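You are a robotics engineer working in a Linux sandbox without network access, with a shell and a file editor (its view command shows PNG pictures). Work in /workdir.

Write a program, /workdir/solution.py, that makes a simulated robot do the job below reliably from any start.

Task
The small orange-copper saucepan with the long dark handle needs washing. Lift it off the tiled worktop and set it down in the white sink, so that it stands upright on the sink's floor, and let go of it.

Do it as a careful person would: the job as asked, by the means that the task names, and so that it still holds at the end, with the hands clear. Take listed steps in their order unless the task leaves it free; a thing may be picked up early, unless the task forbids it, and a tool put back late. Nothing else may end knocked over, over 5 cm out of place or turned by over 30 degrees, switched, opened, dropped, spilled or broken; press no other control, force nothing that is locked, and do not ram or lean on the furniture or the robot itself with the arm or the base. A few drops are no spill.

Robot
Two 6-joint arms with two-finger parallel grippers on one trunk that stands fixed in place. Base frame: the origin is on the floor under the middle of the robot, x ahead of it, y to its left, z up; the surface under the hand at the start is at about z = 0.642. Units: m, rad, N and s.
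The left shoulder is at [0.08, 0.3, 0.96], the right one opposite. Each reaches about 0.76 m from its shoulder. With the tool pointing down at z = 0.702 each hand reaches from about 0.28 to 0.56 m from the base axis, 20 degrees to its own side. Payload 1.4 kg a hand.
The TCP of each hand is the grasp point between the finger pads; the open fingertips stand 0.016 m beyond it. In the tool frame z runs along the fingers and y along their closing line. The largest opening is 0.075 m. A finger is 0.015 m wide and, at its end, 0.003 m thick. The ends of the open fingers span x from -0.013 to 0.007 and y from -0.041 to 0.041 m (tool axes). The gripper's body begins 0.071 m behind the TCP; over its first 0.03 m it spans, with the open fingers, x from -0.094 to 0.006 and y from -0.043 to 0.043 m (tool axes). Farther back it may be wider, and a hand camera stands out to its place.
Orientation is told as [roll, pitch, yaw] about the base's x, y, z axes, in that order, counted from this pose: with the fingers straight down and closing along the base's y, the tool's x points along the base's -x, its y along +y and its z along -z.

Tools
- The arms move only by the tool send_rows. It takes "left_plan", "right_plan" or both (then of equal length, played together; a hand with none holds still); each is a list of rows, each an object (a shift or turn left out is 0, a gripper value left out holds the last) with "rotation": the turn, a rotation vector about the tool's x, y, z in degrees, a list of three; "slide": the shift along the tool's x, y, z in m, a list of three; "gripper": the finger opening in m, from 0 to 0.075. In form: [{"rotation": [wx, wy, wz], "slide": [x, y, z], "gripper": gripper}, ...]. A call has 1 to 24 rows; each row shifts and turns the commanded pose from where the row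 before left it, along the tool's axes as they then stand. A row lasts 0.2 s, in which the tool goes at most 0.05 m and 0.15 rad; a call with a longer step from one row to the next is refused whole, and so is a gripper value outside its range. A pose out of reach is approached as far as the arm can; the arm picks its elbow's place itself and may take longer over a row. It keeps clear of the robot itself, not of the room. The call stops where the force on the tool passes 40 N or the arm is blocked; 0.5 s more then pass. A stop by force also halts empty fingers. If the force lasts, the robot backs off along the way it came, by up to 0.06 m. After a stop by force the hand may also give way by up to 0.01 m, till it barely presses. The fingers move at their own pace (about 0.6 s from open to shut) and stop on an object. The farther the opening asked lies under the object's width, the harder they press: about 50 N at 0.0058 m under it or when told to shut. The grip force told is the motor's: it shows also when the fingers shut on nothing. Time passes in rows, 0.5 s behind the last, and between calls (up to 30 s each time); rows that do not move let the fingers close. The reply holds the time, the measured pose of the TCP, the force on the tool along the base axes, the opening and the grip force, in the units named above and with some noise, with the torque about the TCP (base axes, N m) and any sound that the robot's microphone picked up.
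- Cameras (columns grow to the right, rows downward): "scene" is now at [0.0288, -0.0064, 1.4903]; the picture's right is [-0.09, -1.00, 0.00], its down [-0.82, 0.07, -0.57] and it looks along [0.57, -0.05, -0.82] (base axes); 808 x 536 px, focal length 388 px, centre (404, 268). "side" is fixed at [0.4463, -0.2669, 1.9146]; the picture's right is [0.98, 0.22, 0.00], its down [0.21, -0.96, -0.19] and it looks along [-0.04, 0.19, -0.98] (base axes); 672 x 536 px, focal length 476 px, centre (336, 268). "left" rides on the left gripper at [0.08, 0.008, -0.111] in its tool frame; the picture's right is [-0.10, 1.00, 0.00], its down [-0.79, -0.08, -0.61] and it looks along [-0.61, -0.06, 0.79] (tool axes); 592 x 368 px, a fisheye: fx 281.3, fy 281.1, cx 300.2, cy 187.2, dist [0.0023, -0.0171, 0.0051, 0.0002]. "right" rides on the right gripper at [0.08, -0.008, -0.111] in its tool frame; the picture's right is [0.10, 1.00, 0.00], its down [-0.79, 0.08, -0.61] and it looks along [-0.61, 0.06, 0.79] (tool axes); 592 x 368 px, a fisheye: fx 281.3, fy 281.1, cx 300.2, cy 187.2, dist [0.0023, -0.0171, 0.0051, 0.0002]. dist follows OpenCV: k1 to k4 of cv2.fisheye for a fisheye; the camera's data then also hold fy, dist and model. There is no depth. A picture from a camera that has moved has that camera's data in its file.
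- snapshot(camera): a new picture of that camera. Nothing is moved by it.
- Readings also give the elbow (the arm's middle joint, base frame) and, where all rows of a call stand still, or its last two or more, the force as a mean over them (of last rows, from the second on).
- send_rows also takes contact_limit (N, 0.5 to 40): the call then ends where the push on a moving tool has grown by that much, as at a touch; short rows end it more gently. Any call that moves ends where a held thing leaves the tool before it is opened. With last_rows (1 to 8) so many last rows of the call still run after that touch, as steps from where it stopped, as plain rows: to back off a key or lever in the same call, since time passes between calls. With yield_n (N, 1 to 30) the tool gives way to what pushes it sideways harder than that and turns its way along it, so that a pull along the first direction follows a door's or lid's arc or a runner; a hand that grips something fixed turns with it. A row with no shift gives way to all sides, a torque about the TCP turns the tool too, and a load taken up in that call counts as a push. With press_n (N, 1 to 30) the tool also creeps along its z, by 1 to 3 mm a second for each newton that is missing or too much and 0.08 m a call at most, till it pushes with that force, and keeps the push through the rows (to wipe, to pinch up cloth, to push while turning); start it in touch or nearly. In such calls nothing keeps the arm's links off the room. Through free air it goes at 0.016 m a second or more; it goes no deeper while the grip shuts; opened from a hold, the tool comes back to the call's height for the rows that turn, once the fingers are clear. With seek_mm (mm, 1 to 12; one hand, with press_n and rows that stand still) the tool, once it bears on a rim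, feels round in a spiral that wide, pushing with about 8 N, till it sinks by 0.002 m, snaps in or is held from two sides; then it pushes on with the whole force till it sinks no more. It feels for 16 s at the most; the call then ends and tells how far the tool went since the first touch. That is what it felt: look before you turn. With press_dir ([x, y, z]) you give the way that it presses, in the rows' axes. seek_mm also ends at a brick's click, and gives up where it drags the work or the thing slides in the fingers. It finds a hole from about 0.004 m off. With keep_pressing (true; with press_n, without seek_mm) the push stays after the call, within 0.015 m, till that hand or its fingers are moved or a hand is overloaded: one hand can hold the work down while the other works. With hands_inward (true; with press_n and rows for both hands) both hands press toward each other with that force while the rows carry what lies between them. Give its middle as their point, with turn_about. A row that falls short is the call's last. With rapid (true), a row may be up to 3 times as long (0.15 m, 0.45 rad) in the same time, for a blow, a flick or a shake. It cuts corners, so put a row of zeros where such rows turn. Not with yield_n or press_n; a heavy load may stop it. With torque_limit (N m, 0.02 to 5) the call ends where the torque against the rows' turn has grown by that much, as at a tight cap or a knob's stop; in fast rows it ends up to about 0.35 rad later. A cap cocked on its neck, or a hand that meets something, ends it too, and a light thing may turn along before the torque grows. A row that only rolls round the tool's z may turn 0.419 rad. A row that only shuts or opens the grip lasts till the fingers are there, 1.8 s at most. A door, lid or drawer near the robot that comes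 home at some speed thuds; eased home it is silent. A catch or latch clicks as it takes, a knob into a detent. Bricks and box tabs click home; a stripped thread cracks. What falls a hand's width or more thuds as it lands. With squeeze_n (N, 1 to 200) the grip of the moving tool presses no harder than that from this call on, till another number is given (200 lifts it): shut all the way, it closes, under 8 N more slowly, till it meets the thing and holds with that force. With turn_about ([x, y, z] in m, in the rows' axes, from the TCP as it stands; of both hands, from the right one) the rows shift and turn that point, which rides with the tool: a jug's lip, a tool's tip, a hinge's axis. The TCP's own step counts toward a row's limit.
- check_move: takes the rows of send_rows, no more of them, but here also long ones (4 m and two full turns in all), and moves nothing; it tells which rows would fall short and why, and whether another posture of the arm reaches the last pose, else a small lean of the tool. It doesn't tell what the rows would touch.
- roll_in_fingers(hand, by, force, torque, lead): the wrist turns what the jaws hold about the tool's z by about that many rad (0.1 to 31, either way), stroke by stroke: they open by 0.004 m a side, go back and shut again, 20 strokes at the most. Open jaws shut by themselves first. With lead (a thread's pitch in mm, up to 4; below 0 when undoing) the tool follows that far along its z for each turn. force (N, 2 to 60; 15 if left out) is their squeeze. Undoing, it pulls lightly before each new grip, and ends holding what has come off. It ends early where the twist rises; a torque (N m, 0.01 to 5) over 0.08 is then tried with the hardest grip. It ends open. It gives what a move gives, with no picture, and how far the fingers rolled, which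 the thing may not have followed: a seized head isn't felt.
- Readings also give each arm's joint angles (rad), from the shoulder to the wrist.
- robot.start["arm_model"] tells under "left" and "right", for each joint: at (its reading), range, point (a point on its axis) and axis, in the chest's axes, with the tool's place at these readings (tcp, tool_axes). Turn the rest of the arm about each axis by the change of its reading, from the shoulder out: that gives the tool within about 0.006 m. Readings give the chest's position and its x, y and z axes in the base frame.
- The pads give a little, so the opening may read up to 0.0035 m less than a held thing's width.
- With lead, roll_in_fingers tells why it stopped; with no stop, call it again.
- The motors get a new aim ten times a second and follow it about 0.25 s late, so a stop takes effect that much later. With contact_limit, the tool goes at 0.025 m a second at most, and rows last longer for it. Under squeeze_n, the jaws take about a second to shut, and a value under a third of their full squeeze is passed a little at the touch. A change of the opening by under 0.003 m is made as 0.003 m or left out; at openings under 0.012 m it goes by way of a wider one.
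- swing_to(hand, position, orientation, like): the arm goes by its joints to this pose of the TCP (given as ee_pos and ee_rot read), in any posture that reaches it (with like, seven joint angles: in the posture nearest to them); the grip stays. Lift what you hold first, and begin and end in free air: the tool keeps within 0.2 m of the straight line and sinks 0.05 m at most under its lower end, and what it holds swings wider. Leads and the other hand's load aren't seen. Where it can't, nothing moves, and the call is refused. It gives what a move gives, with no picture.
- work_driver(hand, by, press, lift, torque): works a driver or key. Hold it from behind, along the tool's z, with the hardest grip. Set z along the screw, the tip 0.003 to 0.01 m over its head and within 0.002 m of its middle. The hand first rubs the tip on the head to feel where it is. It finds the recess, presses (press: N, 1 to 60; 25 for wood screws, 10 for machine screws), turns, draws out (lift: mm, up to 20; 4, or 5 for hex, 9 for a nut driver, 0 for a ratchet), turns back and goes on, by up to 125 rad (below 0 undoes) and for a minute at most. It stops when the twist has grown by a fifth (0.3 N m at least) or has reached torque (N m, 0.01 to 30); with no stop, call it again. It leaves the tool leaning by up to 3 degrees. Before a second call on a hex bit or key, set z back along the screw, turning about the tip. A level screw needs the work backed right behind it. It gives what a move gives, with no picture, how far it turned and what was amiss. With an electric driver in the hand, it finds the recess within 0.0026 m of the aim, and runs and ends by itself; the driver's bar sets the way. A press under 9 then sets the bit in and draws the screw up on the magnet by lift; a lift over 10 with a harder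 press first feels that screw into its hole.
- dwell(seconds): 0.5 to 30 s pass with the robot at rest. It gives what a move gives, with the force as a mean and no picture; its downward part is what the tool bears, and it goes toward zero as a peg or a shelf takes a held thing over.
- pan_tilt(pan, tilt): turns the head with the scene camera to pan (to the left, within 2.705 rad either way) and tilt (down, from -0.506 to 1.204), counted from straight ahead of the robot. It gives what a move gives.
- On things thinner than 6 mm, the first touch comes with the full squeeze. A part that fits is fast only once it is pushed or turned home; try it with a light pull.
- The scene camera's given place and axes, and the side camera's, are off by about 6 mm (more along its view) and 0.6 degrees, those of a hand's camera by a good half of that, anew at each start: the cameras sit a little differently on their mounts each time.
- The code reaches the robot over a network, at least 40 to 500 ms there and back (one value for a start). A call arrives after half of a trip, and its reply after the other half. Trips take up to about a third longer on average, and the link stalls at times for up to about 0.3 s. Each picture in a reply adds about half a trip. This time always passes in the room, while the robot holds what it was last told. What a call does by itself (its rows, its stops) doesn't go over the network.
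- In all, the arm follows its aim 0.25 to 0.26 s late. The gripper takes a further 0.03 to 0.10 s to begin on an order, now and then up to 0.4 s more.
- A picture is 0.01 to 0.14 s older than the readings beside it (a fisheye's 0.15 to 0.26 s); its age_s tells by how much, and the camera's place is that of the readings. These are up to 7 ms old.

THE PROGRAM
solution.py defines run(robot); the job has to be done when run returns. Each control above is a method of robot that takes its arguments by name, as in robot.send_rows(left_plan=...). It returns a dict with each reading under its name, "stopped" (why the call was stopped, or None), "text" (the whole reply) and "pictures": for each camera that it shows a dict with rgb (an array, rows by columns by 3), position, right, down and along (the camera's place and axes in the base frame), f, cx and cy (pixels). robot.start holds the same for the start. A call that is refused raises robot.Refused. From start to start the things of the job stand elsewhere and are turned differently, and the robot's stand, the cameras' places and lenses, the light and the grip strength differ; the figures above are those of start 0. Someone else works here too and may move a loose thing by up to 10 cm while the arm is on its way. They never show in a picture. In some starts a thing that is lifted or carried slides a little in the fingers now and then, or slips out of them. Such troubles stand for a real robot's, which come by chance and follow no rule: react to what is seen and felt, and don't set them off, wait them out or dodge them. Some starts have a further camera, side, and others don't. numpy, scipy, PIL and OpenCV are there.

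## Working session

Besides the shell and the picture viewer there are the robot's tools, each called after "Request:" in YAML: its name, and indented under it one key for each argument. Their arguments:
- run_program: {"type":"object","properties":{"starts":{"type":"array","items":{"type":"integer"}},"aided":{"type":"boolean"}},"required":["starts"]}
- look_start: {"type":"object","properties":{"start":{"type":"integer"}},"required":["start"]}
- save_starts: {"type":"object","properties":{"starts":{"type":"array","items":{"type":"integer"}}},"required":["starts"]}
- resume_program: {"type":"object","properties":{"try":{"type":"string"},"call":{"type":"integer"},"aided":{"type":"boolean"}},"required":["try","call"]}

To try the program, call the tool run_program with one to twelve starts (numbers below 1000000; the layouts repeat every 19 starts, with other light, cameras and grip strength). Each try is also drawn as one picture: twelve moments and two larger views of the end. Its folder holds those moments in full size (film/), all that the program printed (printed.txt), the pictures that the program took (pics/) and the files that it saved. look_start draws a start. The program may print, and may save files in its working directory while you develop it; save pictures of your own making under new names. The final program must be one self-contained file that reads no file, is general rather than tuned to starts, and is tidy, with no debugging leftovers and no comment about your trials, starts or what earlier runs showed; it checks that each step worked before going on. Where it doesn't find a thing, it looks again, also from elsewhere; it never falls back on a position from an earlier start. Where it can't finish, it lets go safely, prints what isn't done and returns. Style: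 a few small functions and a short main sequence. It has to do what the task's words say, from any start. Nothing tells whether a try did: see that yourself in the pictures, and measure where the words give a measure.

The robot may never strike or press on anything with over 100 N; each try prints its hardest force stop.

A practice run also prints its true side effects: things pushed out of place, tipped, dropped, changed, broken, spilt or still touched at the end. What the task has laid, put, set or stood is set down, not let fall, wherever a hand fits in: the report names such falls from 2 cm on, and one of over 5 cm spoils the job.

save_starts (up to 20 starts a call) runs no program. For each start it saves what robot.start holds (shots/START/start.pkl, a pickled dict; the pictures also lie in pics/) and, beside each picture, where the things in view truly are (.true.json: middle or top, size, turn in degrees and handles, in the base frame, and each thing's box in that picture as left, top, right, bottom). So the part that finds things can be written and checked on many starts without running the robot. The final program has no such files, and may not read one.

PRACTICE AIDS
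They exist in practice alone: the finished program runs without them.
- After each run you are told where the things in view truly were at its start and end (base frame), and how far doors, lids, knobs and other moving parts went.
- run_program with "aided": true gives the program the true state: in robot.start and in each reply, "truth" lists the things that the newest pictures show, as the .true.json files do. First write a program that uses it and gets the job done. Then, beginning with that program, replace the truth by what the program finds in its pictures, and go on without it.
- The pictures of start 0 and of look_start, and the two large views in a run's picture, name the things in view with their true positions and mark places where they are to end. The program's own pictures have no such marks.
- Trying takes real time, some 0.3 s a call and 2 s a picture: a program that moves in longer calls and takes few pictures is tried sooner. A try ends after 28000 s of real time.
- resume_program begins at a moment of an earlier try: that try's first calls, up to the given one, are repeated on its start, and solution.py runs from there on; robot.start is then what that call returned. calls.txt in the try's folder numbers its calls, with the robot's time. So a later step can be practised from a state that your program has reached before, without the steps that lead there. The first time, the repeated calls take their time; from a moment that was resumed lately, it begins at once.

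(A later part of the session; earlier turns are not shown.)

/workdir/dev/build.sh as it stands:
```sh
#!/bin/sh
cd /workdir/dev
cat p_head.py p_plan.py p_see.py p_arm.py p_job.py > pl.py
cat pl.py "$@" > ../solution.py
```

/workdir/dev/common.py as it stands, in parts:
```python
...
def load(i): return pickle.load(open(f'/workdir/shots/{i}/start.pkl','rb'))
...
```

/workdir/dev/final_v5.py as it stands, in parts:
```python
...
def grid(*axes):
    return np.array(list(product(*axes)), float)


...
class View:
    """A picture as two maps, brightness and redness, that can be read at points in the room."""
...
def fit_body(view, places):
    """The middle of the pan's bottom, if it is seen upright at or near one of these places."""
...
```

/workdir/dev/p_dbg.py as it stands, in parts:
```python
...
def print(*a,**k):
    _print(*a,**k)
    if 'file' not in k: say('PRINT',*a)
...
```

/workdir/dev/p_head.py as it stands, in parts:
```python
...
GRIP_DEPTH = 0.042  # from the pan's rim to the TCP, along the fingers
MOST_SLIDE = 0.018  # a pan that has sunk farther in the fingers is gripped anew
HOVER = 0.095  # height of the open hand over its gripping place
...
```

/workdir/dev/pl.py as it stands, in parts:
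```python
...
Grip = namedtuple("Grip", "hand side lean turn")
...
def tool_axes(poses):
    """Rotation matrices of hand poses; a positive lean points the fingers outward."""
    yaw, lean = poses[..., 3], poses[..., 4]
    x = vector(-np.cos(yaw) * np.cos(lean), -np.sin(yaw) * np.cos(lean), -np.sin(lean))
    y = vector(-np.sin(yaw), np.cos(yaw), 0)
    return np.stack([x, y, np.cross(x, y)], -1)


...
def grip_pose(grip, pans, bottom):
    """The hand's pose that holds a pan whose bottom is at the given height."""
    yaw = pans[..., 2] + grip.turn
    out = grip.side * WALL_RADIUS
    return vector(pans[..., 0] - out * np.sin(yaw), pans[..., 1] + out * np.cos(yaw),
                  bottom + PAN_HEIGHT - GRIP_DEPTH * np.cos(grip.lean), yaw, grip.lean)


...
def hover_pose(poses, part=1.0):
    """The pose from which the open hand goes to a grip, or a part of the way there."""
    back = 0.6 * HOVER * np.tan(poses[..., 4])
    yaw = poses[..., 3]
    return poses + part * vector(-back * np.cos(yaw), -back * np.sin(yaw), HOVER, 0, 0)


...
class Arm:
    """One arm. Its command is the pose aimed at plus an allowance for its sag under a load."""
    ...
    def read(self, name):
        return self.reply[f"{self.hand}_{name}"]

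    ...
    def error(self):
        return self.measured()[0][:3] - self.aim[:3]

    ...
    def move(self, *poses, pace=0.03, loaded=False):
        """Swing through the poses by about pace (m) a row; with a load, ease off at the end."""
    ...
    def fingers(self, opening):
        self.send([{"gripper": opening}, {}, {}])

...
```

View /workdir/dev/s518.png

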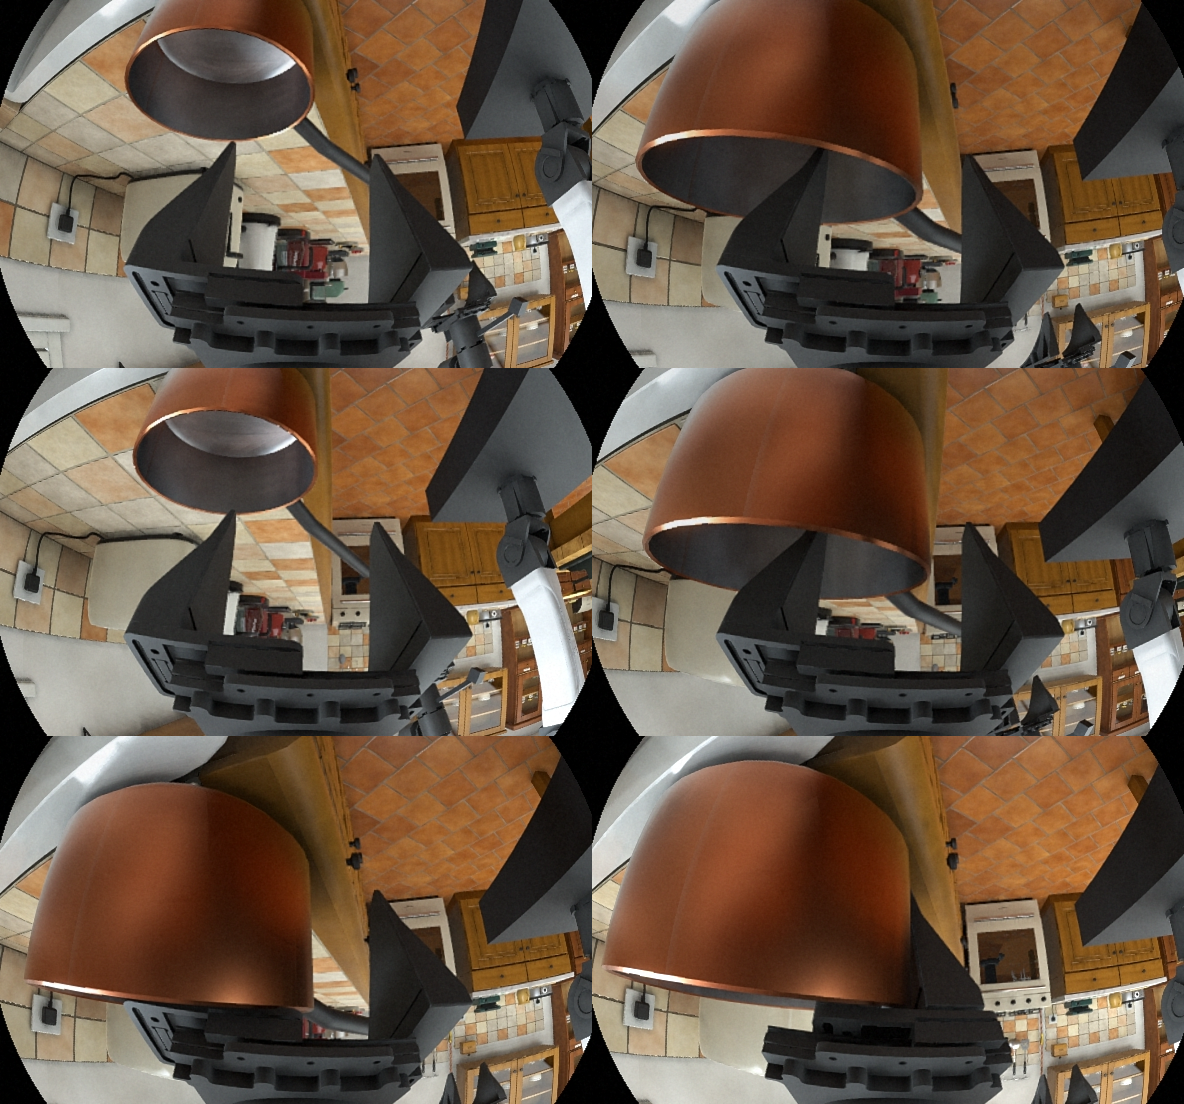

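```bash
cd /workdir/dev; cat runs/none 2>/dev/null; cat ../runs/049_start518/pics/056_right.json; echo; python3 - <<'EOF'
import json, numpy as np, sys
from PIL import Image
sys.path.insert(0,'/workdir/dev')
import final_v5 as S
def view(n):
    d=json.load(open(f'/workdir/runs/049_start518/pics/{n}.json'))
    d={k:(np.array(v) if isinstance(v,list) else v) for k,v in d.items()}
    d['rgb']=np.array(Image.open(f'/workdir/runs/049_start518/pics/{n}.png').convert('RGB'))
    return S.View(d)
body=np.array([0.42,0.17,0.86])
for n,l in (('051_right',0.05),('054_right',0.015),('056_right',0.025)):
    a=np.linspace(-l,l,9)
    v=view(n)
    body=S.fit_body(v, body+S.grid(a,a,a)); print(n, body, v.eye)
EOF
```

```text
{"position": [0.3337, 0.0665, 0.9697], "right": [-0.9734, 0.2221, -0.0559], "down": [0.0103, 0.2861, 0.9581], "along": [0.2289, 0.9321, -0.2808], "f": 281.3, "cx": 300.2, "cy": 187.2, "fy": 281.1, "dist": [0.0023, -0.0171, 0.0051, 0.0002], "model": "fisheye", "age_s": 0.187}
051_right [0.42875439 0.1781272  0.86482432] [0.3116 0.0144 1.0491]
054_right [0.42751324 0.17937941 0.86205893] [0.3216 0.0305 1.0537]
056_right [0.42001428 0.17437941 0.86324644] [0.3337 0.0665 0.9697]
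```

```bash
cd /workdir/dev; cat > p_probe7.py <<'EOF'


def run(robot):
    keys = ("ee_pos", "ee_rot", "contact_force", "moment", "finger_gap", "gripper_force")
    def show(tag, r):
        print(tag, r.get("stopped"), {k: np.round(r["right_" + k], 4).tolist() for k in keys})
    arm = Arm(robot, "right")
    grip = Grip("right", 1, np.radians(35), 0)
    arm.aim = hover_pose(grip_pose(grip, np.array([0.4275, 0.1794, 1.267]), 0.8621), 0.1)
    arm.command, arm.allowance = (arm.aim[:3], tool_axes(arm.aim)), np.zeros(6)
    print("error", arm.error())
    lag = np.r_[np.clip(arm.error(), -0.01, 0.01), 0, 0]
    goal = grip_pose(grip, np.array([0.4200, 0.1744, 1.267]), 0.8632)
    print("goal", goal)
    try:
        arm.move(goal - lag, pace=PACE)
    except Trouble as t:
        print(t)
    show("after", arm.reply)
    arm.fingers(0)
    show("shut", arm.reply)
PACE = 0.012
EOF
./build.sh p_probe7.py
```

```text
(no output)
```

Request:
resume_program:
  try: "049_start518"
  call: 44

```text
start 518: the program ran to its end; ended at 92 s after 2 calls; force stops 0; side effects: milk pan is still touched; picture: runs/052_start518/film.png
truly, at the start (base frame, m): small copper saucepan middle [0.422, 0.324, 0.915], turned 63.0 degrees; kitchen sink inside top [0.568, -0.25, 0.642], turned -90.0 degrees; toaster browning dial middle [0.592, 0.47, 0.898], turned to 100.0 degrees (shut 0.0, open 250.0); odds and ends drawer middle [0.523, 0.439, 0.68], slid to 0.0 (shut 0.0, open 0.328); toaster cancel button middle [0.595, 0.53, 0.898], slid to -0.0 (shut 0.0, open 0.002); toaster lever middle [0.701, 0.5, 0.986], slid to -0.0 (shut 0.0, open 0.076); toaster middle [0.732, 0.5, 0.955], turned -90.0 degrees; toaster cord middle [0.916, 0.376, 0.879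]
truly, at the end (base frame, m): small copper saucepan middle [0.381, 0.233, 0.915], turned 118.0 degrees; kitchen sink inside top [0.568, -0.25, 0.642], turned -90.0 degrees; odds and ends drawer middle [0.523, 0.439, 0.68], slid to 0.0 (shut 0.0, open 0.328); toaster browning dial middle [0.592, 0.47, 0.898], turned to 100.0 degrees (shut 0.0, open 250.0); toaster cancel button middle [0.595, 0.53, 0.898], slid to -0.0 (shut 0.0, open 0.002)
truly, parts that move: toaster browning dial turns from 0 (shut) to 250 (open) degrees: 100 at the start, 100 to 100 on the way, 100 at the end; odds and ends drawer slides from 0 (shut) to 328 (open) mm: 0 at the start, 0 to 0 on the way, 0 at the end; toaster cancel button slides from 0 (shut) to 2 (open) mm: -0 at the start, -0 to -0 on the way, -0 at the end; toaster lever slides from 0 (shut) to 76 (open) mm: -0 at the start, -0 to -0 on the way, -0 at the end
error [ 0.00284875 -0.00088471  0.01290439]
goal [0.35654519 0.19429313 0.90679561 1.267      0.61086524]
after None {'ee_pos': [0.3563, 0.1945, 0.8971], 'ee_rot': [0.005, -0.611, 1.265], 'contact_force': [5.3, 8.3, 1.1], 'moment': [-0.03, 0.05, 0.04], 'finger_gap': 0.0751, 'gripper_force': 0.1}
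shut None {'ee_pos': [0.36, 0.1951, 0.8976], 'ee_rot': [-0.03, -0.621, 1.292], 'contact_force': [3.9, 7.7, 0.4], 'moment': [-0.61, 0.19, 0.19], 'finger_gap': 0.0061, 'gripper_force': 55.9}
```

```bash
cd /workdir/dev; sed -i 's/^PACE = 0.012/PACE = 0.005/' p_probe7.py; ./build.sh p_probe7.py
```

```text
(no output)
```

Request:
resume_program:
  try: "049_start518"
  call: 44

```text
start 518: the program ran to its end; ended at 93 s after 2 calls; force stops 0; side effects: milk pan is still touched; picture: runs/053_start518/film.png
truly, at the start (base frame, m): small copper saucepan middle [0.422, 0.324, 0.915], turned 63.0 degrees; kitchen sink inside top [0.568, -0.25, 0.642], turned -90.0 degrees; toaster browning dial middle [0.592, 0.47, 0.898], turned to 100.0 degrees (shut 0.0, open 250.0); odds and ends drawer middle [0.523, 0.439, 0.68], slid to 0.0 (shut 0.0, open 0.328); toaster cancel button middle [0.595, 0.53, 0.898], slid to -0.0 (shut 0.0, open 0.002); toaster lever middle [0.701, 0.5, 0.986], slid to -0.0 (shut 0.0, open 0.076); toaster middle [0.732, 0.5, 0.955], turned -90.0 degrees; toaster cord middle [0.916, 0.376, 0.879]
truly, at the end (base frame, m): small copper saucepan middle [0.384, 0.232, 0.915], turned 115.0 degrees; kitchen sink inside top [0.568, -0.25, 0.642], turned -90.0 degrees; odds and ends drawer middle [0.523, 0.439, 0.68], slid to 0.0 (shut 0.0, open 0.328); toaster browning dial middle [0.592, 0.47, 0.898], turned to 100.0 degrees (shut 0.0, open 250.0); toaster cancel button middle [0.595, 0.53, 0.898], slid to -0.0 (shut 0.0, open 0.002)
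truly, parts that move: toaster browning dial turns from 0 (shut) to 250 (open) degrees: 100 at the start, 100 to 100 on the way, 100 at the end; odds and ends drawer slides from 0 (shut) to 328 (open) mm: 0 at the start, 0 to 0 on the way, 0 at the end; toaster cancel button slides from 0 (shut) to 2 (open) mm: -0 at the start, -0 to -0 on the way, -0 at the end; toaster lever slides from 0 (shut) to 76 (open) mm: -0 at the start, -0 to -0 on the way, -0 at the end
error [ 0.00284875 -0.00088471  0.01290439]
goal [0.35654519 0.19429313 0.90679561 1.267      0.61086524]
after None {'ee_pos': [0.3567, 0.1937, 0.8951], 'ee_rot': [0.008, -0.606, 1.264], 'contact_force': [4.2, 6.4, 0.8], 'moment': [-0.04, 0.05, 0.05], 'finger_gap': 0.0751, 'gripper_force': 0.1}
shut None {'ee_pos': [0.3596, 0.1939, 0.8958], 'ee_rot': [-0.019, -0.609, 1.281], 'contact_force': [3.6, 6.7, -0.4], 'moment': [-0.52, 0.2, 0.16], 'finger_gap': 0.0058, 'gripper_force': 55.9}
```

```bash
cd /workdir/dev; cat p_rec.py; cat p_dbg.py | head -80; ls ../runs/*/rec.pkl | wc -l; ls ../runs/*/log.txt | wc -l; ls ../runs/*/log.txt | cut -d/ -f3 | cut -d_ -f1 | sort | uniq -c
```

```text
REC=[]
_send2=Arm.send
def send2(self,rows):
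    cmd,aim,before=self.command,self.aim,self.reply
    try: return _send2(self,rows)
    finally:
        REC.append(dict(hand=self.hand,rows=rows,cmd=cmd,aim=aim,model=self.robot.start['arm_model'][self.hand],
            before={k:v for k,v in before.items() if k!='pictures' and k!='arm_model'},after={k:v for k,v in self.reply.items() if k!='pictures'}))
        pickle.dump(REC,open('rec.pkl','wb'))
Arm.send=send2


import pickle
LOG=open('log.txt','w'); DATA=[]; CTX={}
def say(*a): print(*a,file=LOG,flush=True)
_print=print
def print(*a,**k):
    _print(*a,**k)
    if 'file' not in k: say('PRINT',*a)
def things(r): 
    t=r.get('truth') or []; t=t['things'] if isinstance(t,dict) else t
    return {x['name']:x for x in t}
def pan_of(r):
    p=things(r).get('small copper saucepan')
    if p is None: return None,'-'
    a=np.radians(p['yaw']); b=np.array(p['centre'][:2])-.0855*np.array([np.cos(a),np.sin(a)])
    dh=p['handles'][0][2]-p['centre'][2]
    pitch=np.arcsin(np.clip(dh/np.hypot(.094,.037),-1,1))-np.arctan2(.037,.094)
    zb=p['centre'][2]-.0855*np.sin(pitch)-.0555*np.cos(np.radians(p['tilt']))
    return np.r_[b,a],'PAN %s %d tilt %d pitch %d low %.3f'%(b.round(3),p['yaw'],p['tilt'],np.degrees(pitch).round(),zb-.062*np.sin(np.radians(p['tilt'])))
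def log(arm,r,aim,cmd):
    keep=arm.aim,arm.command; arm.aim,arm.command=aim,cmd
    m,ax=arm.measured(); s=arm.sag()
    say('  t%.1f %s'%(r['time_s'],arm.hand[0]),np.array2string(arm.aim,precision=3,suppress_small=True),'e',(arm.error()*1000).round(0).astype(int),np.degrees(Rotation.from_matrix(tool_axes(arm.aim).T@ax).as_rotvec()).round(0).astype(int),'sag',((ax@s[:3])*1000).round().astype(int),np.degrees(s[3:]).round().astype(int),'Fz',arm.read('contact_force')[2],'gap',arm.read('finger_gap'),arm.read('gripper_force'),pan_of(r)[1],(r['stopped'] or '')[:70],[l[:150] for l in r['text'].split('\n') if 'reach' in l or 'sound' in l or 'heard' in l] or '')
    arm.aim,arm.command=keep
_send=Arm.send
def send(self,rows):
    aim,cmd=self.aim,self.command
    try: return _send(self,rows)
    finally: log(self,self.reply,aim,cmd)
Arm.send=send
_climb=climb
def climb(*a): CTX['climb']=_climb(*a); return CTX['climb']
_fit_body=fit_body
def fit_body(view,places):
    b=_fit_body(view,places); p,f=CTX['climb']; say('    fit',CTX['cam'],'UP sunk %s'%(b is not None and round((places[:,2].max()-.016-b[2])*1000)) if CTX.get('tag')=='up' else '',b is not None and b.round(3),np.degrees(p[3:]).round(),'%.2f'%f,'around',places.mean(0).round(3) if len(places)<1500 else '',CTX['truth']); return b
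_choose=Planner.choose
def choose(self,pan,*a):
    plan=_choose(self,pan,*a); g=plan and plan.grip; CTX['grip']=g and (g._asdict(),pan)
    say('PLAN',pan.round(3),plan and (round(plan.margin,3),g.hand,g.side,np.degrees([g.lean,g.turn]).round(),to_local(self.sink,plan.goal)[:2].round(2),round(np.degrees(plan.goal[2])),plan.floor),'sink',self.sink.round(3)); return plan
Planner.choose=choose
_check_hold=check_hold
def check_hold(*a):
    CTX['tag']='up'
    try: _check_hold(*a)
    finally: CTX['tag']='hand'
class Proxy:
    def __init__(s,r): s.r=r
    def __getattr__(s,n): return getattr(s.r,n)
    def snapshot(s,camera):
        r=s.r.snapshot(camera=camera); CTX['cam']=camera; CTX['truth']=pan_of(r)[1]
        DATA.append(dict(tag='look' if camera=='scene' else CTX.get('tag','hand'),cam=camera,pic=r['pictures'][camera],things=things(r),extra=CTX.get('grip')))
        pickle.dump(DATA,open('data.pkl','wb')); return r
_run=run
def run(robot): _run(Proxy(robot))
13
65
      2 006
      8 007
      1 008
      4 009
      5 010
      8 011
      8 012
     12 013
      2 015
      1 016
      1 025
      5 044
      8 047
```

```bash
cd /workdir/dev; sed -n 1,24p ../runs/047_start46/log.txt | cut -c1-200; python3 - <<'EOF'
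import re,glob,numpy as np
rows=[]
for f in sorted(glob.glob('/workdir/runs/0[0-9][0-9]_start*/log.txt')):
    L=open(f).read().split('\n')
    for i in range(1,len(L)-2):
        if L[i].strip().startswith('fit') and 'UP' not in L[i] and 'scene' not in L[i]:
            a,b,c=L[i-1],L[i+1],L[i+2]
            if not all(x.strip().startswith('t') for x in (a,b,c)): continue
            g=lambda s: float(re.search(r'gap ([-\d.]+)',s).group(1))
            if not (g(b)>0.07 and g(c)<0.03): continue
            e=lambda s: np.array(re.search(r' e \[([^\]]*)\]',s).group(1).split(),float)
            aim=lambda s: np.array(re.search(r'\[([^\]]*)\]',s).group(1).split(),float)
            rows.append((f.split('/')[3],e(a),e(b),aim(b)-aim(a),aim(b)[4]))
print(len(rows))
for name,sel in (('all',rows),('late',[r for r in rows if r[0][:3]>='011'])):
    A=np.array([r[1] for r in sel]);B=np.array([r[2] for r in sel])
    for k in range(3):
        lag=np.clip(A[:,k],-10,10)
        s=np.polyfit(A[:,k],B[:,k],1)
        print(name,len(sel),'xyz'[k],'before %.1f±%.1f after %.1f±%.1f'%(A[:,k].mean(),A[:,k].std(),B[:,k].mean(),B[:,k].std()),'fit',s.round(2),
          *['| %.1f: %.1f±%.1f [%d,%d]'%(w,(B[:,k]-w*lag).mean(),(B[:,k]-w*lag).std(),(B[:,k]-w*lag).min(),(B[:,k]-w*lag).max()) for w in (1,0.5,0)])
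print(sorted((int(r[1][2]),int(r[2][2])) for r in rows if r[0][:3]>='011'))
EOF
```

```text
  t1.8 l [0.268 0.588 0.99  0.003 0.35 ] e [-1 -1 -6] [1 1 0] sag [1 1 6] [-1 -1  0] Fz -4.6 gap 0.075 0.1 PAN [0.525 0.326] 157 tilt 0 pitch 0 low 0.860  
  t4.9 l [0.17  0.546 1.06  1.15  0.5  ] e [2 2 1] [0 0 0] sag [-2 -2 -1] [0 0 0] Fz 3.5 gap 0.075 0.0 PAN [0.525 0.326] 157 tilt 0 pitch 0 low 0.860  
  t6.2 l [0.17  0.546 1.06  1.15  0.5  ] e [2 2 1] [0 0 0] sag [-2 -2 -1] [0 0 0] Fz 1.6 gap 0.075 0.1 PAN [0.525 0.326] 157 tilt 0 pitch 0 low 0.860  
  t8.0 r [ 0.398 -0.3    0.99  -0.004  0.35 ] e [ 0  1 -3] [0 1 0] sag [ 0 -1  3] [ 0 -1  0] Fz 2.1 gap 0.075 0.0 PAN [0.525 0.326] 157 tilt 0 pitch 0 low 0.860  
  t11.9 r [ 0.17  -0.546  1.06  -1.15   0.5  ] e [-1 -2  2] [0 0 0] sag [ 1  2 -2] [0 0 0] Fz 1.1 gap 0.075 0.0 PAN [0.525 0.326] 157 tilt 0 pitch 0 low 0.860  
  t13.2 r [ 0.17  -0.546  1.06  -1.15   0.5  ] e [-1 -2  2] [0 0 0] sag [ 1  2 -2] [0 0 0] Fz 2.1 gap 0.075 0.1 PAN [0.525 0.326] 157 tilt 0 pitch 0 low 0.860  
    fit scene  [0.55  0.332 0.846] [ 3. -2.] 0.81 around  PAN [0.525 0.326] 157 tilt 0 pitch 0 low 0.860
PLAN [0.539 0.325 2.775] (np.float64(0.021), 'left', 1, array([  25., -120.]), array([-0.14,  0.42]), 120, 0.86) sink [ 0.583 -0.197 -0.005]
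  t29.9 l [0.326 0.347 1.06  0.174 0.5  ] e [-1  0 -2] [ 0  1 -1] sag [1 0 2] [ 0 -1  1] Fz -1.8 gap 0.075 0.0 PAN [0.525 0.326] 157 tilt 0 pitch 0 low 0.860  
  t31.7 l [0.477 0.36  0.995 0.681 0.436] e [-4 -1  1] [1 0 0] sag [ 4  1 -1] [-1  0  0] Fz -4.1 gap 0.075 0.1 PAN [0.525 0.326] 157 tilt 0 pitch 0 low 0.860  
    fit left  [0.537 0.332 0.86 ] [ 2. -5.] 0.73 around [0.539 0.325 0.86 ] PAN [0.525 0.326] 157 tilt 0 pitch 0 low 0.860
  t33.9 l [0.475 0.367 0.995 0.681 0.436] e [-2 -4  1] [0 0 0] sag [ 2  4 -1] [0 0 0] Fz -1.5 gap 0.075 0.1 PAN [0.525 0.326] 157 tilt 0 pitch 0 low 0.860  
    fit left  [0.53  0.333 0.863] [-2. -3.] 0.69 around [0.537 0.332 0.86 ] PAN [0.525 0.326] 157 tilt 0 pitch 0 low 0.860
  t36.7 l [0.486 0.383 0.913 0.681 0.436] e [ 1 -2  5] [ 0  0 -1] sag [-1  2 -5] [0 0 1] Fz 2.3 gap 0.075 0.1 PAN [0.525 0.326] 157 tilt 0 pitch 0 low 0.860  
    fit left  [0.528 0.329 0.86 ] [ 2. -1.] 0.72 around [0.53  0.333 0.863] PAN [0.525 0.326] 157 tilt 0 pitch 0 low 0.860
  t38.7 l [0.485 0.383 0.895 0.681 0.436] e [ 0 -1  4] [ 0  0 -1] sag [ 0  1 -4] [0 0 1] Fz 2.0 gap 0.075 0.2 PAN [0.525 0.326] 157 tilt 0 pitch 0 low 0.860  
  t40.6 l [0.485 0.383 0.895 0.681 0.436] e [-2 -1  1] [-1  0  0] sag [ 2  1 -1] [1 0 0] Fz 0.1 gap 0.0057 56.1 PAN [0.529 0.332] 164 tilt 4 pitch -4 low 0.861  
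  t41.7 l [0.479 0.378 0.918 0.681 0.436] e [ -5   1 -19] [-2  2  0] sag [ 5 -1 19] [ 2 -2  0] Fz -6.7 gap 0.0057 56.4 PAN [0.522 0.334] 165 tilt 2 pitch -1 low 0.860  
  t43.3 l [0.474 0.373 0.941 0.681 0.436] e [-11   1 -10] [-2  3  1] sag [15 -2 29] [ 4 -4 -1] Fz -5.4 gap 0.0057 56.0 PAN [0.508 0.327] 164 tilt 3 pitch 1 low 0.890  
  t44.6 l [0.474 0.373 0.941 0.681 0.436] e [-3  0  0] [0 1 0] sag [17 -2 30] [ 4 -5 -2] Fz -6.2 gap 0.0057 56.4 PAN [0.515 0.326] 164 tilt 3 pitch -2 low 0.903  
    fit left UP sunk -5 [0.523 0.327 0.906] [-4. -2.] 0.73 around [0.512 0.321 0.885] PAN [0.515 0.326] 164 tilt 3 pitch -2 low 0.903
  t48.3 l [ 0.445  0.285  0.906 -0.005  0.436] e [-3 -5 10] [ 2  0 -2] sag [14 -5 17] [ 2 -4  0] Fz -4.4 gap 0.0057 56.6 PAN [0.446 0.218] 126 tilt 7 pitch -7 low 0.881  
  t49.8 l [ 0.445  0.285  0.896 -0.005  0.436] e [-8  1  0] [0 2 0] sag [ 8 -1  0] [ 0 -2  0] Fz 4.5 gap 0.0057 56.0 PAN [0.441 0.222] 125 tilt 5 pitch -4 low 0.861  
  t50.6 l [ 0.445  0.285  0.896 -0.005  0.436] e [-8  1  0] [0 2 0] sag [ 8 -1  0] [ 0 -2  0] Fz 4.0 gap 0.0057 56.1 PAN [0.441 0.222] 125 tilt 5 pitch -4 low 0.861  
141
all 141 x before 0.8±2.5 after 0.9±2.5 fit [0.89 0.23] | 1.0: 0.1±1.2 [-4,5] | 0.5: 0.5±1.6 [-3,5] | 0.0: 0.9±2.5 [-7,9]
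all 141 y before -0.0±2.7 after 0.3±2.9 fit [0.92 0.29] | 1.0: 0.3±1.6 [-5,5] | 0.5: 0.3±1.9 [-6,5] | 0.0: 0.3±2.9 [-8,6]
all 141 z before 6.0±2.9 after 4.8±4.7 fit [0.78 0.1 ] | 1.0: -1.1±4.2 [-15,8] | 0.5: 1.8±4.2 [-10,12] | 0.0: 4.8±4.7 [-7,17]
late 122 x before 0.7±2.4 after 0.8±2.4 fit [0.88 0.2 ] | 1.0: 0.1±1.2 [-4,5] | 0.5: 0.5±1.5 [-3,5] | 0.0: 0.8±2.4 [-7,8]
late 122 y before 0.0±2.8 after 0.3±3.0 fit [0.92 0.33] | 1.0: 0.3±1.5 [-4,5] | 0.5: 0.3±1.9 [-5,5] | 0.0: 0.3±3.0 [-8,6]
late 122 z before 6.0±3.0 after 4.6±4.7 fit [0.77 0.03] | 1.0: -1.2±4.2 [-15,8] | 0.5: 1.7±4.3 [-10,12] | 0.0: 4.6±4.7 [-7,17]
[(-3, -7), (-2, 2), (-1, -5), (0, 0), (0, 0), (0, 3), (1, 1), (1, 1), (1, 7), (2, -4), (2, -4), (2, -1), (2, 1), (2, 3), (2, 3), (2, 4), (3, -3), (3, -3), (3, 2), (3, 4), (3, 5), (3, 6), (4, -2), (4, 0), (4, 0), (4, 2), (4, 2), (4, 3), (4, 3), (4, 3), (4, 4), (4, 5), (4, 5), (4, 10), (5, -1), (5, 0), (5, 2), (5, 3), (5, 3), (5, 4), (5, 4), (5, 4), (5, 4), (5, 5), (5, 5), (5, 5), (5, 6), (5, 6), (5, 6), (5, 13), (6, 0), (6, 4), (6, 4), (6, 4), (6, 5), (6, 5), (6, 5), (6, 6), (6, 6), (6, 6), (6, 7), (6, 7), (6, 7), (6, 8), (6, 12), (6, 13), (6, 14), (7, 0), (7, 2), (7, 3), (7, 3), (7, 3), (7, 4), (7, 4), (7, 4), (7, 5), (7, 5), (7, 6), (7, 6), (7, 6), (7, 7), (7, 7), (7, 7), (7, 8), (7, 12), (7, 12), (7, 15), (8, -5), (8, -5), (8, -5), (8, -4), (8, -2), (8, -1), (8, 6), (8, 7), (8, 7), (8, 7), (8, 8), (8, 8), (8, 9), (8, 9), (8, 9), (8, 10), (9, 6), (9, 6), (9, 7), (9, 8), (9, 9), (10, -5), (10, 5), (10, 8), (10, 9), (10, 10), (10, 10), (11, -2), (11, 8), (11, 10), (11, 11), (11, 13), (11, 13), (13, 12), (16, 17)]
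```

```bash
cd /workdir/dev; for f in head job; do cp p_$f.py p_${f}_v5.bak; done
python3 - <<'EOF'
p='p_job.py'; s=open(p).read()
old='''    lag = np.r_[np.clip(arm.error(), -0.01, 0.01), 0, 0]
    arm.move(grip_pose(grip, pan, body[2]) - lag, pace=0.012)
'''
new='''    lag = np.r_[np.clip(arm.error(), -0.01, MOST_LAG), 0, 0]
    arm.move(grip_pose(grip, pan, body[2]) - lag, pace=0.006)
'''
assert old in s; open(p,'w').write(s.replace(old,new))
p='p_head.py'; s=open(p).read()
old='MOST_SLIDE = '
new='MOST_LAG = (0.01, 0.01, 0.006)  # that is made up for; less in z, to keep the palm off the rim\nMOST_SLIDE = '
assert s.count(old)==1; open(p,'w').write(s.replace(old,new))
EOF
./build.sh; cp ../solution.py final_v6.py; diff final_v5.py final_v6.py; awk 'length>100' ../solution.py; python3 -c "import ast;ast.parse(open('/workdir/solution.py').read())"; python3 -m pyflakes ../solution.py 2>&1 | head
```

```text
54a55
> MOST_LAG = (0.01, 0.01, 0.006)  # that is made up for; less in z, to keep the palm off the rim
644,645c645,646
<     lag = np.r_[np.clip(arm.error(), -0.01, 0.01), 0, 0]
<     arm.move(grip_pose(grip, pan, body[2]) - lag, pace=0.012)
---
>     lag = np.r_[np.clip(arm.error(), -0.01, MOST_LAG), 0, 0]
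>     arm.move(grip_pose(grip, pan, body[2]) - lag, pace=0.006)
python3.13: No module named pyflakes
```

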